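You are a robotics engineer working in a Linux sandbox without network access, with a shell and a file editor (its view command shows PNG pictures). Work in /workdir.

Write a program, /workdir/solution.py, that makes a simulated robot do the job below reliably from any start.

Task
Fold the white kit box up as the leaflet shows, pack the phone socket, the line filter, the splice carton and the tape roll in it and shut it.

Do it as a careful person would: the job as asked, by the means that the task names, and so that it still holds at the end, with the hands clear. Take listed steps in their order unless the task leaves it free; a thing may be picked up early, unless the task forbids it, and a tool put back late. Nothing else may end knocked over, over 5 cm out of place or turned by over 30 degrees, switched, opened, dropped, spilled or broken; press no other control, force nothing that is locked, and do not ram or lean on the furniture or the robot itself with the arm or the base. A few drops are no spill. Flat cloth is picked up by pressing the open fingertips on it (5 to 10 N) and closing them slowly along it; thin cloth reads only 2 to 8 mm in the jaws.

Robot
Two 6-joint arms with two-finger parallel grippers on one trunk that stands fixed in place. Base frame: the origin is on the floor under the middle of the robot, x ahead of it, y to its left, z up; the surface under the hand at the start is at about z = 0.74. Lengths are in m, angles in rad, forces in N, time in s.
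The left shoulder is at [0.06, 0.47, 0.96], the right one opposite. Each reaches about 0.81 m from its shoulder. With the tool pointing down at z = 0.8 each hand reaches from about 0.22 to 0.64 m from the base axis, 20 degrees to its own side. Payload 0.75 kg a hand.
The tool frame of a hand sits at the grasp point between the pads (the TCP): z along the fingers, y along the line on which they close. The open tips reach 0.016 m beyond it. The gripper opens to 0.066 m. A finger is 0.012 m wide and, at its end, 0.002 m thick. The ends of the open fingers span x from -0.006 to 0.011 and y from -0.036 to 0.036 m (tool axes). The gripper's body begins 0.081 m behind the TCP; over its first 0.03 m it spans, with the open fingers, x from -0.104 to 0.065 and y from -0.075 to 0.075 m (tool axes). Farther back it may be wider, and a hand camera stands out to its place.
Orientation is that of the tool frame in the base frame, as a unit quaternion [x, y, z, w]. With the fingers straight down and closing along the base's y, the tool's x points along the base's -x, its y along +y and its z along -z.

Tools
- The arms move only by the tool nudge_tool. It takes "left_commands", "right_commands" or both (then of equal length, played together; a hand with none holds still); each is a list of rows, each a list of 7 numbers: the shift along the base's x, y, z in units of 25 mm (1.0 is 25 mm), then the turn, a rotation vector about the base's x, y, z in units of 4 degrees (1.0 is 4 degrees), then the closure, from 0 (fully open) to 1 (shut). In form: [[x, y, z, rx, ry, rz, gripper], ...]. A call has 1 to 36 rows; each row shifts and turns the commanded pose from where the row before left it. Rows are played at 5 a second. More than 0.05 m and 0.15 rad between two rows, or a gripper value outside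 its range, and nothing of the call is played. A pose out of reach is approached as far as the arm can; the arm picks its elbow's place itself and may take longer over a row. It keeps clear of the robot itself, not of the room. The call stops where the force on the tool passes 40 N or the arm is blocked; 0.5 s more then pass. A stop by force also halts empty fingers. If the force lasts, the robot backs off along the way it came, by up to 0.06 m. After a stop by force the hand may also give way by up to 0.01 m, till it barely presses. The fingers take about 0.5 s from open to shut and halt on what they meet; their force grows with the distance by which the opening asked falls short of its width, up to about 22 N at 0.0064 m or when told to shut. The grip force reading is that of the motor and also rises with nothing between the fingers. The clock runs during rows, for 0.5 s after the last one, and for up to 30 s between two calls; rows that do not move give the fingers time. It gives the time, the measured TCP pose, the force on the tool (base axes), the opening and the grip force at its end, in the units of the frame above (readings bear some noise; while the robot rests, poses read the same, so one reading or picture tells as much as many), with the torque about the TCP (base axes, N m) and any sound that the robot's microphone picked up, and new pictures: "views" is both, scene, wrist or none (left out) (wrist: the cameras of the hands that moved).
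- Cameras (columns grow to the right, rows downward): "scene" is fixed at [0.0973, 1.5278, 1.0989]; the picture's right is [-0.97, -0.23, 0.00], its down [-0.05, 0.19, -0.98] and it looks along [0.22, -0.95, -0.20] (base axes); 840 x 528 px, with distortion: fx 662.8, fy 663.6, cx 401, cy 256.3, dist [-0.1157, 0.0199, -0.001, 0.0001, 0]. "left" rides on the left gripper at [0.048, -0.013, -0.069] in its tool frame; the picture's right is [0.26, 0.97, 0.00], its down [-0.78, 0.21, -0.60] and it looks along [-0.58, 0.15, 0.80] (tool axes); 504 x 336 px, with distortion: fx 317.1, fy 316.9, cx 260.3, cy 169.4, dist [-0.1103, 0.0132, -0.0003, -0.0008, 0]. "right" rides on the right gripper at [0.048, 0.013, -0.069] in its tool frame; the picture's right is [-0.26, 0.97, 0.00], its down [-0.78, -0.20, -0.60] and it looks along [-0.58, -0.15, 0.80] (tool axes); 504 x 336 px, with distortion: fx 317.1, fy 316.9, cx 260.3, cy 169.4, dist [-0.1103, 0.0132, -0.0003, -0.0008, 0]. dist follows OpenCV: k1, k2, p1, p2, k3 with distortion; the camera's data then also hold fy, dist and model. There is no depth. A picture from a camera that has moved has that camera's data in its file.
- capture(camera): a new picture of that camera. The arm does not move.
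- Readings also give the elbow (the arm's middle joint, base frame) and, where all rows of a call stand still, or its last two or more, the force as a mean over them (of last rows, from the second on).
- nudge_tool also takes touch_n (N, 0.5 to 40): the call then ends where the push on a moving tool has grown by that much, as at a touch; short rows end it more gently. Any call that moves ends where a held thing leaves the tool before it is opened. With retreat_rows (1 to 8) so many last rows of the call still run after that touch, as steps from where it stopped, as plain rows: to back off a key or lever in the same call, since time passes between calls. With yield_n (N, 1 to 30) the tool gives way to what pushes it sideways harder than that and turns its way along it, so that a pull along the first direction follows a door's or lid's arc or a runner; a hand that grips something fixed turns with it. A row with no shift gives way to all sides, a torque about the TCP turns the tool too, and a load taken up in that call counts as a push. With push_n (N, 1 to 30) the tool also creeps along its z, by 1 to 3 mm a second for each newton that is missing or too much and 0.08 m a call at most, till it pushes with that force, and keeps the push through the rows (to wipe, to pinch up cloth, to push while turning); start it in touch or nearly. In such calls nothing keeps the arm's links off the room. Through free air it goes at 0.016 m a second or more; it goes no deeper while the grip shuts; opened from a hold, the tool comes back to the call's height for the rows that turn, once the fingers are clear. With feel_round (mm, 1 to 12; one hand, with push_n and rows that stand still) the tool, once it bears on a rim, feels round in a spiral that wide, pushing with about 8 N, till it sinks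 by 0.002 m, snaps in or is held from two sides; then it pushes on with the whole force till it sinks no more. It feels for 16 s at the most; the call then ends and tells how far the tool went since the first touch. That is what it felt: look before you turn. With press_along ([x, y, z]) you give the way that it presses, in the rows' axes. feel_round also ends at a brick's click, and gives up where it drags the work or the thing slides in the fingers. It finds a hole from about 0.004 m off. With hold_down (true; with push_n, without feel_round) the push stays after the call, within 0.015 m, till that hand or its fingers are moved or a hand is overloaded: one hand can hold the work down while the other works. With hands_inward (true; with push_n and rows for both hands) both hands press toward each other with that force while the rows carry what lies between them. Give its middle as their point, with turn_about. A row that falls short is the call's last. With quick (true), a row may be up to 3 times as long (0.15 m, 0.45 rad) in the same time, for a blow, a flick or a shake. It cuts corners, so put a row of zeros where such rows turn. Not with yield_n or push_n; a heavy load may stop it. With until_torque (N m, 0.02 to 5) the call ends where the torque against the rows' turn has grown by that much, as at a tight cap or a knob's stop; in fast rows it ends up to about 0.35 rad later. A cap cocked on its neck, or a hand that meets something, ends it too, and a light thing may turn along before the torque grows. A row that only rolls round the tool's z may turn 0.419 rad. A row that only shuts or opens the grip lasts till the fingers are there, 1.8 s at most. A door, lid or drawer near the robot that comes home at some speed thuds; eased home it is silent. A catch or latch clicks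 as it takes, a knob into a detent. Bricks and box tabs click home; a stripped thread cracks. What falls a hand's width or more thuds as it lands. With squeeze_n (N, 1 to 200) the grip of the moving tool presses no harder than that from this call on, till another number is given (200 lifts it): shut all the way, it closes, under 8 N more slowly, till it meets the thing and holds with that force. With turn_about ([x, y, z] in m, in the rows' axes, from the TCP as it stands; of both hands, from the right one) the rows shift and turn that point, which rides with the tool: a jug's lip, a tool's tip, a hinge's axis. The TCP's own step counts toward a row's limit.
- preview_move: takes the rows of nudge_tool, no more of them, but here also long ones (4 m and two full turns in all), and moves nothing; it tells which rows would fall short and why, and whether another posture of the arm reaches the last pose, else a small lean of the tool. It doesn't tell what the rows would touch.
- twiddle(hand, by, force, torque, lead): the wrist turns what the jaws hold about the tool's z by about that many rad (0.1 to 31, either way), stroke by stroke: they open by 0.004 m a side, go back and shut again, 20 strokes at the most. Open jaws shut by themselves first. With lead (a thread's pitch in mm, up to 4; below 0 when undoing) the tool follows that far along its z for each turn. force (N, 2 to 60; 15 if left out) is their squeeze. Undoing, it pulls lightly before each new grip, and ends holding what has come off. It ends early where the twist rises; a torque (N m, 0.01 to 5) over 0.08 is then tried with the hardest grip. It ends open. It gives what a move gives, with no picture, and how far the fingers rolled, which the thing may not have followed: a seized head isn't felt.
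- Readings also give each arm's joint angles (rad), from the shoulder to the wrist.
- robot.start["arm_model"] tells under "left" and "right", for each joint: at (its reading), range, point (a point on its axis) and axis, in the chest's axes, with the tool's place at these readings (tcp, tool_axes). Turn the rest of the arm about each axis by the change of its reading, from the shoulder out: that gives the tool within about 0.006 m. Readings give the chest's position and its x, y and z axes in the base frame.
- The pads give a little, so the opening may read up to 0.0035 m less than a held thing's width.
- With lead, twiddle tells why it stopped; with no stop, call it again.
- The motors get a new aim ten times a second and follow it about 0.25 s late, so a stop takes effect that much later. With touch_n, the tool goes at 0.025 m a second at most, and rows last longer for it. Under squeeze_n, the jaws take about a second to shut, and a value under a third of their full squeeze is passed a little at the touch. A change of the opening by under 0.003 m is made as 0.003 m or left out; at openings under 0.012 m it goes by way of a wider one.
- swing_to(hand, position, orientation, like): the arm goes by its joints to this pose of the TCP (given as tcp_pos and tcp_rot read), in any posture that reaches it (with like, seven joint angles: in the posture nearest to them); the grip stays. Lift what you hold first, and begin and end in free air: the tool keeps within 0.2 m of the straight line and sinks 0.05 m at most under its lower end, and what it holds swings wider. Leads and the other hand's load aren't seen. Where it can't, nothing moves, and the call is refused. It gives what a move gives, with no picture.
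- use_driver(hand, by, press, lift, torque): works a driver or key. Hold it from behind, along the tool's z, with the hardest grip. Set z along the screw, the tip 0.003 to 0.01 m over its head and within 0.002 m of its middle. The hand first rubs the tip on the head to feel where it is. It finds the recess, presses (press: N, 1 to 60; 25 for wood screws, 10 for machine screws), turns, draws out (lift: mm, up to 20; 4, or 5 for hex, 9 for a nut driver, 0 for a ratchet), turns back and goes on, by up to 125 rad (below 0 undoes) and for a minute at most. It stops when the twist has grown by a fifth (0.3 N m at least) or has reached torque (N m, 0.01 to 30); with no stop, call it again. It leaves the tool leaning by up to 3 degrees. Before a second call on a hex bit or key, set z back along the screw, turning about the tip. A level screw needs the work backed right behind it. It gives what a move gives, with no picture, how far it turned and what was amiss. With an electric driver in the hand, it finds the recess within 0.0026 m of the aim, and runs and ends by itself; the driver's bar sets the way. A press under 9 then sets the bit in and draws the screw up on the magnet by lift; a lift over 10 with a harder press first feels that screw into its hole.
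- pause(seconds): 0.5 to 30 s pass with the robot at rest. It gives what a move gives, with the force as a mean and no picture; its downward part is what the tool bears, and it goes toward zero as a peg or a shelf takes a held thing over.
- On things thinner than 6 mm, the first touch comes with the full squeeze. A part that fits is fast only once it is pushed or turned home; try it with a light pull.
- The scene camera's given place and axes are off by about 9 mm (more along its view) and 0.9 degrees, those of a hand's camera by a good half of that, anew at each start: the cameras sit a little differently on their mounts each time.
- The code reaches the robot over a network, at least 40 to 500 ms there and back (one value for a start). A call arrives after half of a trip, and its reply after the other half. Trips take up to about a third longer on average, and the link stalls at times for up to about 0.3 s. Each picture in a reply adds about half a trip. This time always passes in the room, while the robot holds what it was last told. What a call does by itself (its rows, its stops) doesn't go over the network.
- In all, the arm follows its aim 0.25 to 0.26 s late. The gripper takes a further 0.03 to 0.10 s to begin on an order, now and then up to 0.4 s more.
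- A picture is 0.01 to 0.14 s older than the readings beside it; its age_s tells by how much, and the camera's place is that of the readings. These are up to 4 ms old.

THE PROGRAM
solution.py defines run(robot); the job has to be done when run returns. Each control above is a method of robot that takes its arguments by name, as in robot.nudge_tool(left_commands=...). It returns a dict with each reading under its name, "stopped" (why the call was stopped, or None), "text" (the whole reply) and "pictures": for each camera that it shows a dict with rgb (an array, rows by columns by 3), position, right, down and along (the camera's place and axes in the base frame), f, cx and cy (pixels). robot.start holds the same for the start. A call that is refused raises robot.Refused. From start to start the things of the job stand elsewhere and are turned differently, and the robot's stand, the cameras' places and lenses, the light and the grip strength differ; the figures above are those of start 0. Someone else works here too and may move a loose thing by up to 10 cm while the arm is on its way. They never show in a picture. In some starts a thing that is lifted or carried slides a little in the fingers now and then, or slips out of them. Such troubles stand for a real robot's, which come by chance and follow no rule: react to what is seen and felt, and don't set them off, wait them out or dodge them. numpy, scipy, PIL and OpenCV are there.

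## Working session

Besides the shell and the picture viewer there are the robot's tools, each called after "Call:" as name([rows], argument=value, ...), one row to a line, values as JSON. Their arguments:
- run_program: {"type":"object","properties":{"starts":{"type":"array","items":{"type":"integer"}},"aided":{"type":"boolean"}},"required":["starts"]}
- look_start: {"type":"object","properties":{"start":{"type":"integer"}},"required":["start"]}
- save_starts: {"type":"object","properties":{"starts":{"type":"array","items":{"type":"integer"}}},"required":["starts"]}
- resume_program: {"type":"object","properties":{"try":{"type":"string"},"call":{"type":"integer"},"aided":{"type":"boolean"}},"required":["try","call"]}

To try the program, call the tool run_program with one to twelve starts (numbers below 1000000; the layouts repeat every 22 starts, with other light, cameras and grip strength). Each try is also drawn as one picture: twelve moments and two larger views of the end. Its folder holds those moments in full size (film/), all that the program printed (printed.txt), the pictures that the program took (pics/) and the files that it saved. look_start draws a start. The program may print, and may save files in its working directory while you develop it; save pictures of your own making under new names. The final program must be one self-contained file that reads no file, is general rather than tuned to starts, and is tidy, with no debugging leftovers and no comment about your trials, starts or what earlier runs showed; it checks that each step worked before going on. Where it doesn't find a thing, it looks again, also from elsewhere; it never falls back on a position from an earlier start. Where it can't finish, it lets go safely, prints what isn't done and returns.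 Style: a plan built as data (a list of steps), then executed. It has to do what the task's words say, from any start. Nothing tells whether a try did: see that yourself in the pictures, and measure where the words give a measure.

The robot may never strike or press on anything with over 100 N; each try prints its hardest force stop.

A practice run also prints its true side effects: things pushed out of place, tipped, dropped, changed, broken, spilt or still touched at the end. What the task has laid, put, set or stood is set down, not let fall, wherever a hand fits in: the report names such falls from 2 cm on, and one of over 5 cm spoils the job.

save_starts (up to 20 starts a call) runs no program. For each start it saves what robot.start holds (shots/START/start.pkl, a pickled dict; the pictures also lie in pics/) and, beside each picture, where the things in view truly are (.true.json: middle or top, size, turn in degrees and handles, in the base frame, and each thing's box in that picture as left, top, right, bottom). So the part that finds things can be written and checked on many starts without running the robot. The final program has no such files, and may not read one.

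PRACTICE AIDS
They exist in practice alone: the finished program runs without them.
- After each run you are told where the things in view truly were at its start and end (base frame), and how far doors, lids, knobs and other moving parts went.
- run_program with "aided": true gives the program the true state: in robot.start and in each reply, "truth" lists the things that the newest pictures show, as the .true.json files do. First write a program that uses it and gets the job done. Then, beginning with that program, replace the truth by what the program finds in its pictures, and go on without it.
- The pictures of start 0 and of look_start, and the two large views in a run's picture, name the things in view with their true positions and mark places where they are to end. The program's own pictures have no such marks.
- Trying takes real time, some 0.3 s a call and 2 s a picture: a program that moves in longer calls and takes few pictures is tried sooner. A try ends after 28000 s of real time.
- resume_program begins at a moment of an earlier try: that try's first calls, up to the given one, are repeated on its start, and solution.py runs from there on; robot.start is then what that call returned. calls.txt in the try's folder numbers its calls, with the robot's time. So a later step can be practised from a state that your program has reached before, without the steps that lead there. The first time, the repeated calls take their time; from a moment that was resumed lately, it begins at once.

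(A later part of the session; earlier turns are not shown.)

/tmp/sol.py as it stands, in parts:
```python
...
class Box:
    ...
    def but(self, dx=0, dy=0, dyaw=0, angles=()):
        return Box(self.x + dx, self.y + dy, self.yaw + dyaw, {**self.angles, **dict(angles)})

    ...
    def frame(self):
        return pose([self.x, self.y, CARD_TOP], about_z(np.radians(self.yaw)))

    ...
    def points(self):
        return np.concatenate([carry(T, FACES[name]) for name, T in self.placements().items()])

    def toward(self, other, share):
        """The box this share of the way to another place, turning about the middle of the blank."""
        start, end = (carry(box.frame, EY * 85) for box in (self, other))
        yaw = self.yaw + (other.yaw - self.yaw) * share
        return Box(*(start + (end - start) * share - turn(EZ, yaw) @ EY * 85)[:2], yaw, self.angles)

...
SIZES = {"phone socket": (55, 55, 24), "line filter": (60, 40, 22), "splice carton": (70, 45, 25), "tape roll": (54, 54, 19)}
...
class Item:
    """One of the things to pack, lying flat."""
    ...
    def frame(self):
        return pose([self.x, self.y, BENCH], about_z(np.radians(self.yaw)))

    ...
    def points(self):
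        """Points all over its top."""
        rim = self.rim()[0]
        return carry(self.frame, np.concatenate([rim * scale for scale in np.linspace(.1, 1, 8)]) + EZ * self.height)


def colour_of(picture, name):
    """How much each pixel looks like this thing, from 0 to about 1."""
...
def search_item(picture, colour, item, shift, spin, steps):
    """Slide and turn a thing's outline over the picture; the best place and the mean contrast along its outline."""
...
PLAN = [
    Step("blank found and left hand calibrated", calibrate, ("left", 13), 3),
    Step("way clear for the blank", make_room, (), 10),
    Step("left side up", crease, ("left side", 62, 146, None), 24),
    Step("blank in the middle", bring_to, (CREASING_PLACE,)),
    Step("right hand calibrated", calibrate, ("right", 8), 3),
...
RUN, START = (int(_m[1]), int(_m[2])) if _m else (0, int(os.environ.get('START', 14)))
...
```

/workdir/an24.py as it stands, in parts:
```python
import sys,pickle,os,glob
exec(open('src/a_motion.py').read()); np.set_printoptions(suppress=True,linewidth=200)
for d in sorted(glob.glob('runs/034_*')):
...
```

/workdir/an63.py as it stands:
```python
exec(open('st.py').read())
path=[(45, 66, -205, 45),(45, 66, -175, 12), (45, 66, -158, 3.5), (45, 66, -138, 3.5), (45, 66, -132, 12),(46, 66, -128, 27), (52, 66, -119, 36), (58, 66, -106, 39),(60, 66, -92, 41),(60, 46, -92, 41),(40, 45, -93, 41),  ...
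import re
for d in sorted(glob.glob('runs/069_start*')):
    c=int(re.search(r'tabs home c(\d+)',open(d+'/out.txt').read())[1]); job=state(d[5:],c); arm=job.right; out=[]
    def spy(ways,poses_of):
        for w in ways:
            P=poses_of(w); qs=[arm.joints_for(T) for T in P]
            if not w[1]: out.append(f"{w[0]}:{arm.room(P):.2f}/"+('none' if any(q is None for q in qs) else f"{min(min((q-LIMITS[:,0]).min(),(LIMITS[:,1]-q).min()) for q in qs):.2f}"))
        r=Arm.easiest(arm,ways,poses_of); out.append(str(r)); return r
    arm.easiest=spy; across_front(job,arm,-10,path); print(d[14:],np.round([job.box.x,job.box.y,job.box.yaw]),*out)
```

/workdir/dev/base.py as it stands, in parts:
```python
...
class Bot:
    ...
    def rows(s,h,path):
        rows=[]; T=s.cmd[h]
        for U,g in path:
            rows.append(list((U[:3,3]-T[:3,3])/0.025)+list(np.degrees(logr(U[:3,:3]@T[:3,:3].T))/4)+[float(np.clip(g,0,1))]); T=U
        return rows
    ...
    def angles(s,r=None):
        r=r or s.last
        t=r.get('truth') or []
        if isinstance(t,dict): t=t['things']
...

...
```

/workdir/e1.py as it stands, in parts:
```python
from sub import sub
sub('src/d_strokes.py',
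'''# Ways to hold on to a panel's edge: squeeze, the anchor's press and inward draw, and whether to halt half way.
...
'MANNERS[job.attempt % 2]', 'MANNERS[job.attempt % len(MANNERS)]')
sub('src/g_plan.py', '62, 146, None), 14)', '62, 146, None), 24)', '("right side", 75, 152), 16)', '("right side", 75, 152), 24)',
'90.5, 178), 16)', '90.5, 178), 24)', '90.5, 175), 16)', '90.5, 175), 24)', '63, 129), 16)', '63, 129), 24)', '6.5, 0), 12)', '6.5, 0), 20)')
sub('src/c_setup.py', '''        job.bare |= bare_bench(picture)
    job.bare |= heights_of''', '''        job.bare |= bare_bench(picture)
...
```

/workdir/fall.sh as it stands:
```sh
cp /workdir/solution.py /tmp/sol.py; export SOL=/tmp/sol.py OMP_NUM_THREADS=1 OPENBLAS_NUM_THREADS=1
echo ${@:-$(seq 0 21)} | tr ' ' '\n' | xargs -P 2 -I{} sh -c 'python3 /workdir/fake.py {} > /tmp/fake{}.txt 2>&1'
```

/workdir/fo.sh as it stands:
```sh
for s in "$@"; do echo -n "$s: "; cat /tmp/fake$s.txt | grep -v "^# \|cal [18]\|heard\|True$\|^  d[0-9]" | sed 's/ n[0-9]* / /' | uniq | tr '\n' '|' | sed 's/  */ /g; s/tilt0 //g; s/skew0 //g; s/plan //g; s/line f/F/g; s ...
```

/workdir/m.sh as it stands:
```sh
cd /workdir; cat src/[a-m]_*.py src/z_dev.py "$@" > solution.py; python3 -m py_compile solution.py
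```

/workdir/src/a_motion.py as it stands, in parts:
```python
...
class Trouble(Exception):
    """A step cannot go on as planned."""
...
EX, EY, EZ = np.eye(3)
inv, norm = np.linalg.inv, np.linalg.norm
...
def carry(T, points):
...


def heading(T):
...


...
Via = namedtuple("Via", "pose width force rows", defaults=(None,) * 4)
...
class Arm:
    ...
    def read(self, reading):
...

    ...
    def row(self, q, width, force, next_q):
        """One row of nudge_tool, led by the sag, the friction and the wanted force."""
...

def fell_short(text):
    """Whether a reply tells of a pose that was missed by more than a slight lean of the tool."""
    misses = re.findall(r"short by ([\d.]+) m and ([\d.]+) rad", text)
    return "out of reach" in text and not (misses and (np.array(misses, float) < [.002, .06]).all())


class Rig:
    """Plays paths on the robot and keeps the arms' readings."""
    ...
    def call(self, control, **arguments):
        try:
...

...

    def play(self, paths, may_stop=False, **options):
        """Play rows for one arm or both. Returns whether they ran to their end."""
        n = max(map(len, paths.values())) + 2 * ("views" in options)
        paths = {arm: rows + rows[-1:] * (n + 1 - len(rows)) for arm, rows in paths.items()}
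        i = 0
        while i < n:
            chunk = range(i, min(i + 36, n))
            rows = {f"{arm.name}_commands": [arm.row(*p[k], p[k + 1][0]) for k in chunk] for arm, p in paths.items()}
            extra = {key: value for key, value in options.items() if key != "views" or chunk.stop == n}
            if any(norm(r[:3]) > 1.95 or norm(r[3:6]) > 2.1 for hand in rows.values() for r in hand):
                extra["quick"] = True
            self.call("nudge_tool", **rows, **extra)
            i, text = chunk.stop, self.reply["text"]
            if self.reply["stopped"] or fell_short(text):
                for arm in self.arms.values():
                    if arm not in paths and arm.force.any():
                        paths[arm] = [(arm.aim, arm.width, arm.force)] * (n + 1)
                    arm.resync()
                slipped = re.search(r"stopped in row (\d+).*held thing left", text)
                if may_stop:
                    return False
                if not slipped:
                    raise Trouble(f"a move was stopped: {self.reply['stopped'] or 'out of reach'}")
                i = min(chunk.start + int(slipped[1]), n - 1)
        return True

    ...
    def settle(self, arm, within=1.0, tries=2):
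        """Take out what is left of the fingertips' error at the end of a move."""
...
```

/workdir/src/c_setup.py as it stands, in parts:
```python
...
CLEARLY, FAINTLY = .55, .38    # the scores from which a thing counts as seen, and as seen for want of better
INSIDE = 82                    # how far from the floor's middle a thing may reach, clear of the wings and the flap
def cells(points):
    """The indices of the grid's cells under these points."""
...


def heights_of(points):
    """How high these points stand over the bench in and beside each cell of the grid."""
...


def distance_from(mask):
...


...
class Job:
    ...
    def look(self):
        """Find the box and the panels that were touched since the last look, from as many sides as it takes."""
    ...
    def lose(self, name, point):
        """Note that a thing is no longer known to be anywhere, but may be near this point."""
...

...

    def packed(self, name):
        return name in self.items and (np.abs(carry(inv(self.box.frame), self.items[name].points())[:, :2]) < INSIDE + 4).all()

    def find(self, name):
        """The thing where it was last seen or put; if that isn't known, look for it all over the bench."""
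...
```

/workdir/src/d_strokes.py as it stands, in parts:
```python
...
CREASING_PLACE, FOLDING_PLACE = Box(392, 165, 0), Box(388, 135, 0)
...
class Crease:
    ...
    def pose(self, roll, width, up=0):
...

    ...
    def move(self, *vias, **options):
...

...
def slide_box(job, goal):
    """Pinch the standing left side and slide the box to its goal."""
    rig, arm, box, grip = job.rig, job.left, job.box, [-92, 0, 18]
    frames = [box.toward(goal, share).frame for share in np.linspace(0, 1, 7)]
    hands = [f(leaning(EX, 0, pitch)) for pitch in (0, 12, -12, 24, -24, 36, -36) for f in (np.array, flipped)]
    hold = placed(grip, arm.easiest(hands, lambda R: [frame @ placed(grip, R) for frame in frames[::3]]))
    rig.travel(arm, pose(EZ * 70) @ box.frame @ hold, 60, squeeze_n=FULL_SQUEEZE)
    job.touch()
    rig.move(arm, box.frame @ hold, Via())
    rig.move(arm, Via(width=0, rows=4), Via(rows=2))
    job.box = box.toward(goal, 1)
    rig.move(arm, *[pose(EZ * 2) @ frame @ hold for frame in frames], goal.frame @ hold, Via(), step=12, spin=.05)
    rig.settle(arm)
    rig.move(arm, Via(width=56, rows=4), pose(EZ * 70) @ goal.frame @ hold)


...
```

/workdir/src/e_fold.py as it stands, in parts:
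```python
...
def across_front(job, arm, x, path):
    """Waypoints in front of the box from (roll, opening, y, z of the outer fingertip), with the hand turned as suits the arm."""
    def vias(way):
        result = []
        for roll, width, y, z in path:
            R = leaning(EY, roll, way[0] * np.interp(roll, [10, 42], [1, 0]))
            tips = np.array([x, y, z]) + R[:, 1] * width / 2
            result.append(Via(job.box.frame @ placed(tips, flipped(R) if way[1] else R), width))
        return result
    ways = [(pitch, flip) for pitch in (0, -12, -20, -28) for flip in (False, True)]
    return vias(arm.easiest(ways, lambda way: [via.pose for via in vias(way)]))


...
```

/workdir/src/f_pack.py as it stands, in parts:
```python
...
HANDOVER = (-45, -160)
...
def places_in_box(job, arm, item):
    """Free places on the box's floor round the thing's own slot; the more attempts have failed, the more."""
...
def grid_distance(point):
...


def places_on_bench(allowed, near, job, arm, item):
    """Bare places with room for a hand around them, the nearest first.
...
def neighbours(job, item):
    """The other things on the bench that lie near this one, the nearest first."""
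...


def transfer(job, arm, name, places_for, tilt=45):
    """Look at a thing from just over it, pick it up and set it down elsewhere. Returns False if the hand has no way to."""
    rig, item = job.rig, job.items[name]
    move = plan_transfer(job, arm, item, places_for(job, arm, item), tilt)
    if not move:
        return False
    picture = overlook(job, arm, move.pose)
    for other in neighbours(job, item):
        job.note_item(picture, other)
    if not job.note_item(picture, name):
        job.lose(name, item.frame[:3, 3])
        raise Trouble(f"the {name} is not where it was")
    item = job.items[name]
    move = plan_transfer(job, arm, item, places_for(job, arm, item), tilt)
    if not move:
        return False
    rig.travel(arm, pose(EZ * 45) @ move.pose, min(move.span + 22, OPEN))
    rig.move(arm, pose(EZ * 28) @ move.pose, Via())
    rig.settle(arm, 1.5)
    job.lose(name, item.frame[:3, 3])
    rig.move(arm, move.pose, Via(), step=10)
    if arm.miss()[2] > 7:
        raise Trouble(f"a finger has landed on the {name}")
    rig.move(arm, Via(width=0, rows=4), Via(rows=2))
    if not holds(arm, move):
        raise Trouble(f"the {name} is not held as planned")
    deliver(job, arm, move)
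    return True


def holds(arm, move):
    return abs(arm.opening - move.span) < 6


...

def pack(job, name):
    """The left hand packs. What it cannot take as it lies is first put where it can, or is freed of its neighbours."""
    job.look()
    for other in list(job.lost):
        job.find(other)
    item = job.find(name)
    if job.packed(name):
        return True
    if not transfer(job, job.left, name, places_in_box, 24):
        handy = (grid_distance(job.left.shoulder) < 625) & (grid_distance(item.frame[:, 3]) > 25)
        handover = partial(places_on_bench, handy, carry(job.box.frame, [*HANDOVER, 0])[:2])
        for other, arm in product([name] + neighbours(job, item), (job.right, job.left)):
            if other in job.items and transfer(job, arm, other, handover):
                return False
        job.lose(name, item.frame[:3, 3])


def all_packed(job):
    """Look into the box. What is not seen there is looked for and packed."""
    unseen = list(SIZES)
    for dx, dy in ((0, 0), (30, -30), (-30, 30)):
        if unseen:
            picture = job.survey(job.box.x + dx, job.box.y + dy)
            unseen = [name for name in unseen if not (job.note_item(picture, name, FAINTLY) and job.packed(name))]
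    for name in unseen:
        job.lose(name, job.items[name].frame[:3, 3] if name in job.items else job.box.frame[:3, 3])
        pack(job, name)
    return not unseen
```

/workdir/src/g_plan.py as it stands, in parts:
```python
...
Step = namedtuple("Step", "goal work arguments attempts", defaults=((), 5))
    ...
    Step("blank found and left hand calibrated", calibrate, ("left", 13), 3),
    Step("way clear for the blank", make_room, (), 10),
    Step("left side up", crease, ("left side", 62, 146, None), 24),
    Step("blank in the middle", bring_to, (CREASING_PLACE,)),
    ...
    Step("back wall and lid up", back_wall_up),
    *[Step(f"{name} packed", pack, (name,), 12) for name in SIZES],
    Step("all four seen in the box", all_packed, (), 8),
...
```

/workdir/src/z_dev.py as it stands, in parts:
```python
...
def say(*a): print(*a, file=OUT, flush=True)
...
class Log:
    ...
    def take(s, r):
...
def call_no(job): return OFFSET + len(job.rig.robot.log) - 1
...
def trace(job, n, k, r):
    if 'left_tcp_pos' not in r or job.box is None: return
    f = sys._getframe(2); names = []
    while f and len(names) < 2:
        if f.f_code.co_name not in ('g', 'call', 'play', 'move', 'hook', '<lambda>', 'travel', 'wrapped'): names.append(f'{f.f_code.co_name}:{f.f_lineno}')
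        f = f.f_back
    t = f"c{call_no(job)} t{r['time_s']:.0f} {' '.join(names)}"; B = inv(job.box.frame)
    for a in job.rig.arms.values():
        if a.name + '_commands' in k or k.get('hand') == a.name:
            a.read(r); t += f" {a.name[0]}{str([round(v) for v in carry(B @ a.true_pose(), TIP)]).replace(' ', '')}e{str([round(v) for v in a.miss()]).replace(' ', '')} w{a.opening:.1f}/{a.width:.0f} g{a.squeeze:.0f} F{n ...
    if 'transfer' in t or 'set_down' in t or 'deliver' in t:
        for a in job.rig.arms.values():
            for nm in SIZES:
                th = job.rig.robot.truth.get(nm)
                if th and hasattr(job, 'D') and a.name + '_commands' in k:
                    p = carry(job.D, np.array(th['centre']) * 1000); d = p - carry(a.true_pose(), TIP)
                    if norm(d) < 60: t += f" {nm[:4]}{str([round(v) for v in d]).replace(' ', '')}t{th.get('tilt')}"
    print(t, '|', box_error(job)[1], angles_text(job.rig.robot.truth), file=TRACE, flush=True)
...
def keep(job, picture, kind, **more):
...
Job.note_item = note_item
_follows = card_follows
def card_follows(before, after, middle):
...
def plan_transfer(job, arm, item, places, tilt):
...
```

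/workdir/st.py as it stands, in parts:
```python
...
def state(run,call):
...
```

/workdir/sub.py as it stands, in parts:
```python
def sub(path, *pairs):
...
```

```bash
cd /workdir; cp -r src old/src_069; cat > e2.py <<'E'
from sub import sub, between
sub('src/a_motion.py',
'''def fell_short(text):
    """Whether a reply tells of a pose that was missed by more than a slight lean of the tool."""
    misses = re.findall(r"short by ([\\d.]+) m and ([\\d.]+) rad", text)
    return "out of reach" in text and not (misses and (np.array(misses, float) < [.002, .06]).all())


''', '',
'''    def play(self, paths, may_stop=False, **options):''',
'''    def send(self, rows, **options):
        """Send each arm's rows; returns whether all were played. A row that is met with a slight lean ends a call, but is no hindrance."""
        while all(rows.values()):
            self.call("nudge_tool", **{f"{arm.name}_commands": hand for arm, hand in rows.items()}, **options)
            short = re.search(r"\\(row (\\d+):.*short by ([\\d.]+) m and ([\\d.]+) rad", self.reply["text"])
            if self.reply["stopped"] or not short or float(short[2]) > .002 or float(short[3]) > .06:
                return not self.reply["stopped"] and "out of reach" not in self.reply["text"]
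            for arm in rows:
                rows[arm], arm.adrift = rows[arm][int(short[1]):], True
        return True

    def play(self, paths, may_stop=False, **options):''',
'''rows = {f"{arm.name}_commands": [arm.row(''', '''rows = {arm: [arm.row(''',
'''            self.call("nudge_tool", **rows, **extra)
            i, text = chunk.stop, self.reply["text"]
            if self.reply["stopped"] or fell_short(text):
''', '''            i = chunk.stop
            if not self.send(rows, **extra):
''',
'''held thing left", text)''', '''held thing left", self.reply["text"])''')
sub('src/c_setup.py',
'''    def packed(self, name):
        return name in self.items and (np.abs(carry(inv(self.box.frame), self.items[name].points())[:, :2]) < INSIDE + 4).all()
''', '''    def packed(self, name, within=95):
        return name in self.items and (np.abs(carry(inv(self.box.frame), self.items[name].points())[:, :2]) < within).all()

    def shift_box(self, box):
        """Note that the box has gone to this place, and with it what is packed."""
        for name in filter(self.packed, SIZES):
            T = box.frame @ inv(self.box.frame) @ self.items[name].frame
            self.items[name] = Item(name, *T[:2, 3], heading(T))
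        self.box = box
''')
sub('src/d_strokes.py',
'''    rig, arm, box, grip = job.rig, job.left, job.box, [-92, 0, 18]
''', '''    rig, arm, box = job.rig, job.left, job.box
    grip, width = ([-91, 0, 30], 34) if box.angles["inner wall"] else ([-92, 0, 18], 60)
''',
'@ box.frame @ hold, 60, squeeze_n', '@ box.frame @ hold, width, squeeze_n',
'    job.box = box.toward(goal, 1)\n', '    job.shift_box(box.toward(goal, 1))\n',
'Via(width=56, rows=4), pose(EZ * 70) @ goal.frame', 'Via(width=width - 4, rows=4), pose(EZ * 70) @ goal.frame')
sub('src/e_fold.py', 'for pitch in (0, -12, -20, -28) for flip in (False, True)]\n    return vias', 'for pitch in (0, -12, -16, -20, -28) for flip in (False, True)]\n    return vias')
sub('src/f_pack.py',
'''    rig.move(arm, pose(EZ * 28) @ move.pose, Via())
    rig.settle(arm, 1.5)
    job.lose(name, item.frame[:3, 3])
''', '''    rig.move(arm, pose(EZ * 28) @ move.pose, views="wrist")
    job.lose(name, item.frame[:3, 3])
    if job.troubles < 2 and not still_there(job.cameras[arm].take(), item):
        raise Trouble(f"the {name} is no longer under the hand")
    rig.settle(arm, 1.5)
''',
'''def holds(arm, move):''', '''def still_there(picture, item):
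    return search_item(picture, colour_of(picture, item.name), item, 4, 6, 9)[1] > FAINTLY


def holds(arm, move):''')
s=open('src/f_pack.py').read()
a=s.index('def pack(job, name):'); b=s.index('def all_packed')
s=s[:a]+'''def give_way(job, item):
    """Slide the box off a thing that lies too close to it for the fingers, and no nearer to the others."""
    loose = [item] + [other for name, other in job.items.items() if other is not item and not job.packed(name)]

    def gaps(goal, share):
        distance = distance_from(heights_of(job.box.toward(goal, share).points()) > 0)
        return np.array([min(distance[cells(thing.points())].min(), 36) for thing in loose])
    now = gaps(job.box, 0)
    goals = [FOLDING_PLACE.but(dx, dy) for dy in (0, 40, -35, 80) for dx in (0, 35, -22)]
    goals = [goal for goal in goals if all((gaps(goal, share) >= np.minimum(now, 9)).all() for share in (.25, .5, .75, 1))]
    goal = max(goals, key=lambda goal: gaps(goal, 1)[0], default=job.box)
    if gaps(goal, 1)[0] > now[0] + 8:
        slide_box(job, goal)


def pack(job, name):
    """The left hand packs. What it cannot take as it lies is first put where it can, or is freed of its neighbours or of the box."""
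    job.look()
    for other in list(job.lost):
        job.find(other)
    item = job.find(name)
    if job.packed(name, INSIDE + 4):
        return True
    if transfer(job, job.left, name, places_in_box, 24):
        return False
    if job.packed(name):
        return True
    handy = (grid_distance(job.left.shoulder) < 625) & (grid_distance(item.frame[:, 3]) > 25)
    handover = partial(places_on_bench, handy, carry(job.box.frame, [*HANDOVER, 0])[:2])
    for other, arm in product([name] + neighbours(job, item), (job.right, job.left)):
        if other in job.items and transfer(job, arm, other, handover):
            return False
    give_way(job, job.items[name])
    job.lose(name, item.frame[:3, 3])


'''+s[b:]
open('src/f_pack.py','w').write(s)
sub('src/g_plan.py', 'make_room, (), 10),\n    Step("left side up"', 'make_room, (), 14),\n    Step("left side up"', 'make_room, (), 10)', 'make_room, (), 14)', 'pack, (name,), 12)', 'pack, (name,), 14)')
sub('src/z_dev.py', '_follows = card_follows', '''_still = still_there
def still_there(picture, item):
    if FAKE: return True
    job = JOB; keep(job, picture, 'hover', name=item.name, item=(item.x, item.y, item.yaw)); th = job.rig.robot.truth; r = _still(picture, item)
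    d = norm(carry(job.D, np.array(th[item.name]['centre']) * 1000)[:2] - [item.x, item.y]) if item.name in th and hasattr(job, 'D') else -1
    say(f"  hover c{call_no(job)} {item.name[:6]} {search_item(picture, colour_of(picture, item.name), item, 4, 6, 9)[1]:.2f} d{d:.0f} {r}"); return r
_follows = card_follows''', "('g', 'call', 'play',", "('g', 'call', 'send', 'play',")
E
python3 e2.py; sh m.sh; cat > an64.py <<'E'
exec(open('st.py').read())
job=state('069_start451',590); item=job.items.get('splice carton') or Item('splice carton',355,6,-22); job.items[item.name]=item
print(vars(job.box)['x'],job.box.y,job.box.yaw,{n:(round(i.x),round(i.y)) for n,i in job.items.items()},job.lost)
def slide_box(job,goal): print('slide to',goal.x,goal.y); job.shift_box(job.box.toward(goal,1))
b0,i0=job.box,dict(job.items)
for p in [(item.x,item.y,item.yaw),(385,12,0),(470,12,3),(505,100,90),(505,180,88),(510,300,90)]:
    job.box,job.items=b0,dict(i0); item=job.items[item.name]=Item(item.name,*p); print(p,end=' ')
    give_way(job,item); print('  ',{n[:4]:(round(i.x),round(i.y),job.packed(n)) for n,i in job.items.items()})
    handy = (grid_distance(job.left.shoulder) < 625) & (grid_distance(item.frame[:, 3]) > 25)
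    print('   left',bool(plan_transfer(job,job.left,item,places_in_box(job,job.left,item),24)),[bool(plan_transfer(job,a,item,places_on_bench(handy,carry(job.box.frame, [*HANDOVER, 0])[:2],job,a,item),45)) for a in (job.right,job.left)])
E
time python3 an64.py; python3 an63.py | cut -c1-140 | head -7
```

```text
384.10477544023905 128.10655088015207 -0.8083198857819109 {'tape roll': (534, -159), 'phone socket': (409, 79), 'line filter': (338, 97), 'splice carton': (355, 6)} {'phone socket': array([408.75092025,  78.84320451]), 'line filter': array([338.07026334,  97.12556591]), 'splice carton': array([354.875,   6.   ])}
(355, 6, -22) slide to 388 175
   {'tape': (534, -159, np.False_), 'phon': (413, 126, np.True_), 'line': (342, 143, np.True_), 'spli': (355, 6, np.False_)}
   left True [True, True]
(385, 12, 0) slide to 388 175
   {'tape': (534, -159, np.False_), 'phon': (413, 126, np.True_), 'line': (342, 143, np.True_), 'spli': (385, 12, np.False_)}
   left True [True, True]
(470, 12, 3) slide to 388 175
   {'tape': (534, -159, np.False_), 'phon': (413, 126, np.True_), 'line': (342, 143, np.True_), 'spli': (470, 12, np.False_)}
   left True [True, True]
(505, 100, 90) slide to 366 135
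   {'tape': (534, -159, np.False_), 'phon': (391, 86, np.True_), 'line': (320, 103, np.True_), 'spli': (505, 100, np.False_)}
   left True [False, True]
(505, 180, 88) slide to 366 135
   {'tape': (534, -159, np.False_), 'phon': (391, 86, np.True_), 'line': (320, 103, np.True_), 'spli': (505, 180, np.False_)}
   left True [False, True]
(510, 300, 90) slide to 366 100
   {'tape': (534, -159, np.False_), 'phon': (391, 51, np.True_), 'line': (320, 68, np.True_), 'spli': (510, 300, np.False_)}
   left True [False, True]
443 [386. 135.  -0.] 0:0.01/0.01 -12:0.17/0.17 -16:0.20/0.20 -20:-1.28/0.22 -28:-1.50/0.25 (-16, False)
444 [383. 138.   0.] 0:-9.00/none -12:0.02/0.02 -16:0.07/0.07 -20:-1.37/0.10 -28:-1.56/0.14 (-16, False)
446 [384. 135.  -0.] 0:-0.07/-0.07 -12:0.12/0.12 -16:-1.34/0.15 -20:-1.43/0.17 -28:-1.63/0.20 (-12, False)
447 [384. 134.   0.] 0:-9.00/none -12:0.08/0.08 -16:0.11/0.11 -20:-1.42/0.14 -28:-1.62/0.17 (-16, False)
448 [382. 132.   0.] 0:-0.07/-0.07 -12:0.13/0.13 -16:0.16/0.16 -20:-1.35/0.18 -28:-1.56/0.21 (-16, False)
449 [387. 141.   1.] 0:-9.00/none -12:-0.07/-0.07 -16:0.02/0.02 -20:0.06/0.06 -28:-1.42/0.12 (-20, False)
451 [385. 132.  -0.] 0:0.02/0.02 -12:0.16/0.16 -16:-1.39/0.18 -20:-1.48/0.20 -28:-1.69/0.22 (-12, False)
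real	0m3.857s
user	0m3.566s
sys	0m0.162s
```

```bash
cd /workdir; cat > src/x14.py <<'E'
def forced_slide(job):
    dx, dy = [(0, 40), (35, 40), (-22, 0), (0, 80)][START // 2 % 4]
    job.look(); goal = FOLDING_PLACE.but(dx, dy); near = distance_from(heights_of(job.box.toward(goal, 1).points()) > 0)
    if all(job.packed(n) or near[cells(i.points())].min() > 9 for n, i in job.items.items()): say('  FORCED', dx, dy); slide_box(job, goal)
    return True
if START % 2: PLAN.insert([s.goal for s in PLAN].index('splice carton packed'), Step('forced slide', forced_slide))
E
sh m.sh src/x14.py; sh fall.sh 17 7 3 5; sh fo.sh 17 7 3 5
```

```text
17: The box is folded, packed and shut.| cal []| l S None| r S -> 338,-24| l S -> 414,87| l F None| r F tilt24 -> 338,-24| l F -> 343,104| FORCED 0 40| l C None| r C -> 338,12| l C -> 430,202| l T None| r T -> 338,12| l T -> 352,209| l S -> 414,133|MB 201 real 30 sim 1383.7999999999997 |||

7: The box is folded, packed and shut.| cal []| l F -> 350,636| l S tilt12 -> 470,636| l C tilt45 skew16 -> 398,708| cal []| l S -> 414,87| l F -> 343,104| FORCED 0 80| l C -> 430,242| l T None| r T tilt24 skew30 -> 338,48| l T -> 352,249| l S tilt14 skew10 -> 414,167| l F -> 343,184|MB 201 real 31 sim 1493.9999999999998 |||

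3: The box is folded, packed and shut.| cal []| l S None| r S -> 338,-24| l S -> 414,87| l F None| r F -> 338,-24| l F -> 343,104| FORCED 35 40| l C None| r C -> 374,12| l C -> 465,202| l T None| r T -> 374,12| l T -> 387,209| l S -> 449,127| l F tilt12 skew-8 -> 378,144|MB 201 real 29 sim 1379.3999999999996 |||

5: The box is folded, packed and shut.| cal []| l S tilt12 -> 470,600| l F tilt34 -> 338,636| cal []| l S -> 414,87| l F -> 343,104| FORCED -22 0| l C None| r C -> 338,-24| l C -> 408,162| l T None| r T tilt45 -> 338,-24| l T -> 330,169|MB 217 real 29 sim 1381.7999999999997 |||
```

Call:
run_program(starts=[550,551,552,554,555,560,561,562,565,566,568,570], aided=true)

```text
start 550: the program ran to its end; ended at 1636 s after 605 calls; force stops 1, the hardest at 40 N; side effects: none; picture: runs/070_start550/film.png
truly, at the start (base frame, m): white kit box middle [0.441, 0.353, 0.741], turned 50.0 degrees; phone socket middle [0.381, 0.015, 0.752], turned -127.0 degrees; white kit box inside top [0.44, 0.354, 0.742], turned 50.0 degrees; line filter middle [0.464, -0.051, 0.751], turned 79.0 degrees; splice carton middle [0.352, 0.113, 0.752], turned -99.0 degrees; tape roll middle [0.558, 0.056, 0.749], turned -12.0 degrees; white kit box left side middle [0.366, 0.263, 0.741], turned to -0.0 degrees (shut 90.0, open 0.0); white kit box left back ear middle [0.274, 0.34, 0.741], turned to -0.0 degrees (shut 90.0, open 0.0); white kit box back wall middle [0.348, 0.43, 0.741], turned to -0.1 degrees (shut 90.0, open 0.0); white kit box left front ear middle [0.46, 0.186, 0.741], turned to 0.0 degrees (shut 90.0, open 0.0); white kit box front wall middle [0.534, 0.276, 0.741], turned to 0.0 degrees (shut 90.0, open 0.0); white kit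 box wall top middle [0.555, 0.258, 0.741], turned to -0.0 degrees (shut 90.0, open 0.0); white kit box right side middle [0.516, 0.443, 0.741], turned to -0.0 degrees (shut 90.0, open 0.0); white kit box inner wall middle [0.577, 0.24, 0.741], turned to -0.0 degrees (shut 90.0, open 0.0); white kit box right back ear middle [0.423, 0.52, 0.741], turned to -0.0 degrees (shut 90.0, open 0.0); white kit box left lid wing middle [0.186, 0.424, 0.741], turned to 0.0 degrees (shut 90.0, open 0.0)
truly, at the end (base frame, m): white kit box inside top [0.383, 0.137, 0.742], turned 2.0 degrees; white kit box back wall middle [0.38, 0.231, 0.767], turned to 87.8 degrees (shut 90.0, open 0.0); white kit box lid middle [0.382, 0.141, 0.79], turned to 94.1 degrees (shut 90.0, open 0.0); white kit box left lid wing middle [0.295, 0.135, 0.769], turned to 90.3 degrees (shut 90.0, open 0.0); white kit box left side middle [0.292, 0.133, 0.767], turned to 90.9 degrees (shut 90.0, open 0.0); white kit box right lid wing middle [0.469, 0.141, 0.769], turned to 94.0 degrees (shut 90.0, open 0.0); white kit box right side middle [0.473, 0.138, 0.767], turned to 90.9 degrees (shut 90.0, open 0.0); white kit box wall top middle [0.385, 0.043, 0.793], turned to 88.7 degrees (shut 90.0, open 0.0); white kit box lid flap middle [0.385, 0.049, 0.765], turned to 85.8 degrees (shut 90.0, open 0.0); white kit box inner wall middle [0.385, 0.046, 0.768], turned to 90.5 degrees (shut 90.0, open 0.0); white kit box front wall middle [0.385, 0.041, 0.767], turned to 89.5 degrees (shut 90.0, open 0.0)
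truly, parts that move: white kit box left side turns from 90 (shut) to 0 (open) degrees: -0 at the start, -0 to 147.8 on the way, 90.9 at the end; white kit box left back ear turns from 90 (shut) to 0 (open) degrees: -0 at the start, -22.3 to 143.8 on the way, 89.5 at the end; white kit box back wall turns from 90 (shut) to 0 (open) degrees: -0.1 at the start, -0.8 to 90.5 on the way, 87.8 at the end; white kit box left front ear turns from 90 (shut) to 0 (open) degrees: 0 at the start, -22.4 to 135.9 on the way, 89.6 at the end; white kit box front wall turns from 90 (shut) to 0 (open) degrees: 0 at the start, -0.2 to 92.3 on the way, 89.5 at the end; white kit box wall top turns from 90 (shut) to 0 (open) degrees: -0 at the start, -0 to 105.7 on the way, 88.7 at the end; white kit box right side turns from 90 (shut) to 0 (open) degrees: -0 at the start, -0 to 148 on the way, 90.9 at the end; white kit box inner wall turns from 90 (shut) to 0 (open) degrees: -0 at the start, -0.5 to 106 on the way, 90.5 at the end
left wing up: a move was stopped: stopped in row 2 (left hand): the force on the tool passed its limit at 40 N (the readings are from after the stop); the commanded pose is now the measured one
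The box is folded, packed and shut.

start 551: the program ran to its end; ended at 1519 s after 511 calls; force stops 0; side effects: kit box is still touched; kit box front is still touched; kit box inner is still touched; picture: runs/070_start551/film.png
truly, at the start (base frame, m): white kit box middle [0.35, 0.159, 0.741], turned 11.0 degrees; phone socket middle [0.456, -0.096, 0.752], turned -75.0 degrees; white kit box inside top [0.35, 0.16, 0.742], turned 11.0 degrees; line filter middle [0.557, -0.015, 0.751], turned 107.0 degrees; splice carton middle [0.31, -0.12, 0.752], turned 74.0 degrees; tape roll middle [0.549, -0.149, 0.749], turned -177.0 degrees; white kit box left side middle [0.235, 0.136, 0.741], turned to 0.0 degrees (shut 90.0, open 0.0); white kit box front wall middle [0.374, 0.04, 0.741], turned to -0.0 degrees (shut 90.0, open 0.0); white kit box back wall middle [0.326, 0.277, 0.741], turned to -0.0 degrees (shut 90.0, open 0.0); white kit box right side middle [0.465, 0.182, 0.741], turned to 0.0 degrees (shut 90.0, open 0.0); white kit box left front ear middle [0.26, 0.017, 0.741], turned to -0.0 degrees (shut 90.0, open 0.0); white kit box wall top middle [0.38, 0.013, 0.741], turned to -0.0 degrees (shut 90.0, open 0.0); white kit box left back ear middle [0.212, 0.253, 0.741], turned to 0.0 degrees (shut 90.0, open 0.0); white kit box inner wall middle [0.385, -0.015, 0.741], turned to -0.0 degrees (shut 90.0, open 0.0); white kit box right front ear middle [0.489, 0.063, 0.741], turned to -0.0 degrees (shut 90.0, open 0.0); white kit box right back ear middle [0.441, 0.299, 0.741], turned to 0.0 degrees (shut 90.0, open 0.0)
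truly, at the end (base frame, m): white kit box middle [0.384, 0.131, 0.741], turned -1.0 degrees; phone socket middle [0.487, 0.705, 0.752], turned -62.0 degrees; white kit box inside top [0.384, 0.132, 0.742], turned -1.0 degrees; line filter middle [0.476, 0.608, 0.751], turned 121.0 degrees; splice carton middle [0.354, 0.628, 0.752], turned 88.0 degrees; tape roll middle [0.549, -0.149, 0.749], turned -177.0 degrees; white kit box wall top middle [0.382, 0.04, 0.793], turned to 92.4 degrees (shut 90.0, open 0.0); white kit box inner wall middle [0.382, 0.06, 0.775], turned to 40.8 degrees (shut 90.0, open 0.0); white kit box front wall middle [0.382, 0.037, 0.767], turned to 90.5 degrees (shut 90.0, open 0.0); white kit box back wall middle [0.387, 0.252, 0.741], turned to 0.2 degrees (shut 90.0, open 0.0); white kit box left front ear middle [0.32, 0.042, 0.767], turned to 92.3 degrees (shut 90.0, open 0.0); white kit box left back ear middle [0.292, 0.253, 0.767], turned to -6.3 degrees (shut 90.0, open 0.0); white kit box right back ear middle [0.482, 0.249, 0.767], turned to -8.4 degrees (shut 90.0, open 0.0); white kit box left side middle [0.293, 0.133, 0.767], turned to 89.5 degrees (shut 90.0, open 0.0); white kit box right side middle [0.475, 0.129, 0.767], turned to 89.5 degrees (shut 90.0, open 0.0); white kit box lid middle [0.389, 0.369, 0.741], turned to -0.2 degrees (shut 90.0, open 0.0)
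truly, parts that move: white kit box left side turns from 90 (shut) to 0 (open) degrees: 0 at the start, 0 to 146.8 on the way, 89.5 at the end; white kit box front wall turns from 90 (shut) to 0 (open) degrees: -0 at the start, -0.1 to 93.6 on the way, 90.5 at the end; white kit box back wall turns from 90 (shut) to 0 (open) degrees: -0 at the start, -0.7 to 0.3 on the way, 0.2 at the end; white kit box right side turns from 90 (shut) to 0 (open) degrees: 0 at the start, 0 to 148.5 on the way, 89.5 at the end; white kit box left front ear turns from 90 (shut) to 0 (open) degrees: -0 at the start, -19.1 to 137 on the way, 92.3 at the end; white kit box wall top turns from 90 (shut) to 0 (open) degrees: -0 at the start, -0 to 100.6 on the way, 92.4 at the end; white kit box left back ear turns from 90 (shut) to 0 (open) degrees: 0 at the start, -19.1 to 0.1 on the way, -6.3 at the end; white kit box inner wall turns from 90 (shut) to 0 (open) degrees: -0 at the start, -0.1 to 48.7 on the way, 40.8 at the end
way clear for the blank: a finger has landed on the phone socket
inner wall rolled and its tabs home: the right hand does not reach [377.  53. 764.]
inner wall rolled and its tabs home: the right hand does not reach [377.  53. 764.]

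start 552: the program ran to its end; ended at 1799 s after 589 calls; force stops 0; side effects: none; picture: runs/070_start552/film.png
truly, at the start (base frame, m): white kit box middle [0.411, 0.174, 0.741], turned 37.0 degrees; phone socket middle [0.328, -0.153, 0.752], turned -175.0 degrees; white kit box inside top [0.41, 0.175, 0.742], turned 37.0 degrees; line filter middle [0.454, -0.098, 0.751], turned 161.0 degrees; splice carton middle [0.603, -0.187, 0.752], turned -37.0 degrees; tape roll middle [0.553, -0.096, 0.749], turned -158.0 degrees; white kit box left side middle [0.317, 0.105, 0.741], turned to 0.0 degrees (shut 90.0, open 0.0); white kit box left back ear middle [0.246, 0.201, 0.741], turned to 0.0 degrees (shut 90.0, open 0.0); white kit box left front ear middle [0.389, 0.007, 0.741], turned to -0.0 degrees (shut 90.0, open 0.0); white kit box back wall middle [0.339, 0.271, 0.741], turned to -0.0 degrees (shut 90.0, open 0.0); white kit box front wall middle [0.483, 0.077, 0.741], turned to -0.0 degrees (shut 90.0, open 0.0); white kit box wall top middle [0.5, 0.054, 0.741], turned to -0.0 degrees (shut 90.0, open 0.0); white kit box inner wall middle [0.516, 0.032, 0.741], turned to -0.0 degrees (shut 90.0, open 0.0); white kit box left lid wing middle [0.18, 0.304, 0.741], turned to 0.0 degrees (shut 90.0, open 0.0); white kit box right side middle [0.505, 0.244, 0.741], turned to -0.0 degrees (shut 90.0, open 0.0); white kit box lid middle [0.269, 0.365, 0.741], turned to -0.0 degrees (shut 90.0, open 0.0)
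truly, at the end (base frame, m): white kit box back wall middle [0.384, 0.231, 0.767], turned to 87.8 degrees (shut 90.0, open 0.0); white kit box lid middle [0.384, 0.141, 0.79], turned to 94.1 degrees (shut 90.0, open 0.0); white kit box left lid wing middle [0.297, 0.138, 0.769], turned to 90.6 degrees (shut 90.0, open 0.0); white kit box left side middle [0.294, 0.135, 0.767], turned to 90.6 degrees (shut 90.0, open 0.0); white kit box right side middle [0.475, 0.136, 0.767], turned to 90.7 degrees (shut 90.0, open 0.0); white kit box wall top middle [0.385, 0.043, 0.793], turned to 89.1 degrees (shut 90.0, open 0.0); white kit box lid flap middle [0.385, 0.05, 0.765], turned to 85.8 degrees (shut 90.0, open 0.0); white kit box inner wall middle [0.385, 0.046, 0.767], turned to 90.1 degrees (shut 90.0, open 0.0); white kit box front wall middle [0.385, 0.041, 0.767], turned to 89.5 degrees (shut 90.0, open 0.0)
truly, parts that move: white kit box left side turns from 90 (shut) to 0 (open) degrees: 0 at the start, 0 to 146.9 on the way, 90.6 at the end; white kit box left back ear turns from 90 (shut) to 0 (open) degrees: 0 at the start, -22.2 to 142 on the way, 89.5 at the end; white kit box left front ear turns from 90 (shut) to 0 (open) degrees: -0 at the start, -22.3 to 134 on the way, 89.6 at the end; white kit box back wall turns from 90 (shut) to 0 (open) degrees: -0 at the start, -5.3 to 90.5 on the way, 87.8 at the end; white kit box front wall turns from 90 (shut) to 0 (open) degrees: -0 at the start, -0.1 to 93.1 on the way, 89.5 at the end; white kit box wall top turns from 90 (shut) to 0 (open) degrees: -0 at the start, -0.1 to 102.5 on the way, 89.1 at the end; white kit box inner wall turns from 90 (shut) to 0 (open) degrees: -0 at the start, -0.1 to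 106.1 on the way, 90.1 at the end; white kit box left lid wing turns from 90 (shut) to 0 (open) degrees: 0 at the start, 0 to 171.8 on the way, 90.6 at the end
way clear for the blank: the line filter is no longer under the hand
The box is folded, packed and shut.

start 554: the program ran to its end; ended at 1748 s after 631 calls; force stops 0; side effects: none; picture: runs/070_start554/film.png
truly, at the start (base frame, m): white kit box middle [0.393, 0.123, 0.741], turned 7.0 degrees; phone socket middle [0.303, -0.153, 0.752], turned -78.0 degrees; white kit box inside top [0.393, 0.124, 0.742], turned 7.0 degrees; line filter middle [0.388, -0.164, 0.751], turned 77.0 degrees; splice carton middle [0.464, -0.142, 0.752], turned -90.0 degrees; tape roll middle [0.576, -0.137, 0.749], turned -141.0 degrees; white kit box left side middle [0.277, 0.108, 0.741], turned to 0.0 degrees (shut 90.0, open 0.0); white kit box front wall middle [0.408, 0.003, 0.741], turned to -0.0 degrees (shut 90.0, open 0.0); white kit box left front ear middle [0.292, -0.012, 0.741], turned to -0.0 degrees (shut 90.0, open 0.0); white kit box wall top middle [0.412, -0.025, 0.741], turned to -0.0 degrees (shut 90.0, open 0.0); white kit box inner wall middle [0.415, -0.053, 0.741], turned to -0.0 degrees (shut 90.0, open 0.0); white kit box back wall middle [0.378, 0.243, 0.741], turned to -0.0 degrees (shut 90.0, open 0.0); white kit box left back ear middle [0.262, 0.228, 0.741], turned to 0.0 degrees (shut 90.0, open 0.0); white kit box right side middle [0.509, 0.138, 0.741], turned to 0.0 degrees (shut 90.0, open 0.0); white kit box right front ear middle [0.524, 0.017, 0.741], turned to -0.0 degrees (shut 90.0, open 0.0); white kit box right back ear middle [0.494,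 0.257, 0.741], turned to 0.0 degrees (shut 90.0, open 0.0)
truly, at the end (base frame, m): white kit box inside top [0.383, 0.143, 0.742], turned 0.0 degrees; white kit box back wall middle [0.384, 0.238, 0.767], turned to 87.8 degrees (shut 90.0, open 0.0); white kit box lid middle [0.383, 0.148, 0.79], turned to 94.0 degrees (shut 90.0, open 0.0); white kit box left lid wing middle [0.295, 0.145, 0.769], turned to 89.9 degrees (shut 90.0, open 0.0); white kit box left side middle [0.292, 0.143, 0.767], turned to 90.1 degrees (shut 90.0, open 0.0); white kit box right lid wing middle [0.469, 0.144, 0.769], turned to 93.2 degrees (shut 90.0, open 0.0); white kit box right side middle [0.474, 0.141, 0.767], turned to 90.8 degrees (shut 90.0, open 0.0); white kit box wall top middle [0.382, 0.05, 0.793], turned to 90.5 degrees (shut 90.0, open 0.0); white kit box lid flap middle [0.382, 0.056, 0.765], turned to 85.9 degrees (shut 90.0, open 0.0); white kit box inner wall middle [0.382, 0.052, 0.767], turned to 88.7 degrees (shut 90.0, open 0.0); white kit box front wall middle [0.382, 0.047, 0.767], turned to 89.5 degrees (shut 90.0, open 0.0)
truly, parts that move: white kit box left side turns from 90 (shut) to 0 (open) degrees: 0 at the start, 0 to 145.6 on the way, 90.1 at the end; white kit box front wall turns from 90 (shut) to 0 (open) degrees: -0 at the start, -0.1 to 93.7 on the way, 89.5 at the end; white kit box left front ear turns from 90 (shut) to 0 (open) degrees: -0 at the start, -16 to 133 on the way, 89.6 at the end; white kit box wall top turns from 90 (shut) to 0 (open) degrees: -0 at the start, -0.1 to 101.5 on the way, 90.5 at the end; white kit box inner wall turns from 90 (shut) to 0 (open) degrees: -0 at the start, -0.4 to 106.3 on the way, 88.7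 at the end; white kit box back wall turns from 90 (shut) to 0 (open) degrees: -0 at the start, -1.8 to 90.5 on the way, 87.8 at the end; white kit box left back ear turns from 90 (shut) to 0 (open) degrees: 0 at the start, -16 to 138.9 on the way, 89.5 at the end; white kit box right side turns from 90 (shut) to 0 (open) degrees: 0 at the start, 0 to 147.2 on the way, 90.8 at the end
The box is folded, packed and shut.

start 555: the program ran to its end; ended at 1601 s after 593 calls; force stops 0; side effects: none; picture: runs/070_start555/film.png
truly, at the start (base frame, m): white kit box middle [0.453, 0.145, 0.741], turned 34.0 degrees; phone socket middle [0.323, -0.105, 0.752], turned -93.0 degrees; white kit box inside top [0.453, 0.146, 0.742], turned 34.0 degrees; line filter middle [0.395, -0.134, 0.751], turned -83.0 degrees; splice carton middle [0.553, -0.152, 0.752], turned 166.0 degrees; tape roll middle [0.647, -0.081, 0.749], turned -137.0 degrees; white kit box left back ear middle [0.289, 0.178, 0.741], turned to 0.0 degrees (shut 90.0, open 0.0); white kit box left side middle [0.357, 0.079, 0.741], turned to 0.0 degrees (shut 90.0, open 0.0); white kit box back wall middle [0.385, 0.244, 0.741], turned to -0.0 degrees (shut 90.0, open 0.0); white kit box left front ear middle [0.426, -0.021, 0.741], turned to -0.0 degrees (shut 90.0, open 0.0); white kit box left lid wing middle [0.227, 0.283, 0.741], turned to 0.0 degrees (shut 90.0, open 0.0); white kit box lid middle [0.319, 0.341, 0.741], turned to 0.0 degrees (shut 90.0, open 0.0); white kit box front wall middle [0.522, 0.045, 0.741], turned to -0.0 degrees (shut 90.0, open 0.0); white kit box right back ear middle [0.482, 0.31, 0.741], turned to 0.0 degrees (shut 90.0, open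 0.0); white kit box right side middle [0.55, 0.211, 0.741], turned to 0.0 degrees (shut 90.0, open 0.0); white kit box wall top middle [0.538, 0.022, 0.741], turned to -0.0 degrees (shut 90.0, open 0.0)
truly, at the end (base frame, m): white kit box back wall middle [0.389, 0.233, 0.767], turned to 87.7 degrees (shut 90.0, open 0.0); white kit box lid middle [0.39, 0.143, 0.792], turned to 93.1 degrees (shut 90.0, open 0.0); white kit box left side middle [0.299, 0.136, 0.767], turned to 89.6 degrees (shut 90.0, open 0.0); white kit box right lid wing middle [0.476, 0.141, 0.771], turned to 95.5 degrees (shut 90.0, open 0.0); white kit box right side middle [0.481, 0.139, 0.767], turned to 90.6 degrees (shut 90.0, open 0.0); white kit box wall top middle [0.392, 0.045, 0.793], turned to 88.9 degrees (shut 90.0, open 0.0); white kit box lid flap middle [0.392, 0.051, 0.768], turned to 86.8 degrees (shut 90.0, open 0.0); white kit box inner wall middle [0.392, 0.048, 0.767], turned to 90.3 degrees (shut 90.0, open 0.0); white kit box front wall middle [0.392, 0.043, 0.767], turned to 89.5 degrees (shut 90.0, open 0.0)
truly, parts that move: white kit box left back ear turns from 90 (shut) to 0 (open) degrees: 0 at the start, -17.9 to 141.1 on the way, 89.5 at the end; white kit box left side turns from 90 (shut) to 0 (open) degrees: 0 at the start, 0 to 146.1 on the way, 89.6 at the end; white kit box back wall turns from 90 (shut) to 0 (open) degrees: -0 at the start, -1.6 to 90.5 on the way, 87.7 at the end; white kit box left front ear turns from 90 (shut) to 0 (open) degrees: -0 at the start, -17.9 to 133.4 on the way, 89.6 at the end; white kit box left lid wing turns from 90 (shut) to 0 (open) degrees: 0 at the start, 0 to 169.6 on the way, 89.8 at the end; white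 kit box lid turns from 90 (shut) to 0 (open) degrees: 0 at the start, -2 to 93.1 on the way, 93.1 at the end; white kit box front wall turns from 90 (shut) to 0 (open) degrees: -0 at the start, -0.1 to 93.9 on the way, 89.5 at the end; white kit box right back ear turns from 90 (shut) to 0 (open) degrees: 0 at the start, -22.2 to 141 on the way, 89.5 at the end
The box is folded, packed and shut.

start 560: the program ran to its end; ended at 1610 s after 583 calls; force stops 0; side effects: none; picture: runs/070_start560/film.png
truly, at the start (base frame, m): white kit box middle [0.467, 0.276, 0.741], turned -24.0 degrees; phone socket middle [0.385, -0.071, 0.752], turned 0.0 degrees; white kit box inside top [0.467, 0.277, 0.742], turned -24.0 degrees; line filter middle [0.298, 0.017, 0.751], turned 160.0 degrees; splice carton middle [0.576, -0.058, 0.752], turned -45.0 degrees; tape roll middle [0.487, -0.157, 0.749], turned 109.0 degrees; white kit box left front ear middle [0.311, 0.212, 0.741], turned to 0.0 degrees (shut 90.0, open 0.0); white kit box front wall middle [0.418, 0.166, 0.741], turned to 0.0 degrees (shut 90.0, open 0.0); white kit box left side middle [0.36, 0.323, 0.741], turned to -0.0 degrees (shut 90.0, open 0.0); white kit box wall top middle [0.407, 0.14, 0.741], turned to -0.0 degrees (shut 90.0, open 0.0); white kit box inner wall middle [0.396, 0.114, 0.741], turned to -0.0 degrees (shut 90.0, open 0.0); white kit box right front ear middle [0.525, 0.118, 0.741], turned to 0.0 degrees (shut 90.0, open 0.0); white kit box left back ear middle [0.408, 0.433, 0.741], turned to -0.0 degrees (shut 90.0, open 0.0); white kit box right side middle [0.574, 0.229, 0.741], turned to -0.0 degrees (shut 90.0, open 0.0); white kit box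 back wall middle [0.516, 0.387, 0.741], turned to -0.1 degrees (shut 90.0, open 0.0); white kit box right back ear middle [0.622, 0.339, 0.741], turned to -0.0 degrees (shut 90.0, open 0.0)
truly, at the end (base frame, m): white kit box middle [0.385, 0.133, 0.741], turned -1.0 degrees; white kit box back wall middle [0.387, 0.228, 0.767], turned to 87.8 degrees (shut 90.0, open 0.0); white kit box lid middle [0.385, 0.138, 0.79], turned to 94.1 degrees (shut 90.0, open 0.0); white kit box left lid wing middle [0.298, 0.136, 0.769], turned to 89.5 degrees (shut 90.0, open 0.0); white kit box left side middle [0.295, 0.134, 0.767], turned to 91.1 degrees (shut 90.0, open 0.0); white kit box right lid wing middle [0.471, 0.134, 0.769], turned to 93.5 degrees (shut 90.0, open 0.0); white kit box right side middle [0.476, 0.131, 0.767], turned to 91.1 degrees (shut 90.0, open 0.0); white kit box wall top middle [0.384, 0.04, 0.793], turned to 87.9 degrees (shut 90.0, open 0.0); white kit box lid flap middle [0.384, 0.046, 0.765], turned to 85.8 degrees (shut 90.0, open 0.0); white kit box inner wall middle [0.384, 0.043, 0.768], turned to 91.3 degrees (shut 90.0, open 0.0); white kit box front wall middle [0.384, 0.038, 0.767], turned to 89.5 degrees (shut 90.0, open 0.0)
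truly, parts that move: white kit box left front ear turns from 90 (shut) to 0 (open) degrees: 0 at the start, -18.8 to 135.7 on the way, 89.6 at the end; white kit box front wall turns from 90 (shut) to 0 (open) degrees: 0 at the start, -0.1 to 93.2 on the way, 89.5 at the end; white kit box left side turns from 90 (shut) to 0 (open) degrees: -0 at the start, -0 to 146.6 on the way, 91.1 at the end; white kit box wall top turns from 90 (shut) to 0 (open) degrees: -0 at the start, -0.1 to 101.3 on the way, 87.9 at the end; white kit box inner wall turns from 90 (shut) to 0 (open) degrees: -0 at the start, -0.1 to 106.7 on the way, 91.3 at the end; white kit box right front ear turns from 90 (shut) to 0 (open) degrees: 0 at the start, -16.3 to 136.3 on the way, 89.6 at the end; white kit box left back ear turns from 90 (shut) to 0 (open) degrees: -0 at the start, -18.8 to 141.7 on the way, 89.5 at the end; white kit box right side turns from 90 (shut) to 0 (open) degrees: -0 at the start, -0 to 145.8 on the way, 91.1 at the end
way clear for the blank: the phone socket is no longer under the hand
The box is folded, packed and shut.

start 561: the program ran to its end; ended at 1603 s after 581 calls; force stops 0; side effects: none; picture: runs/070_start561/film.png
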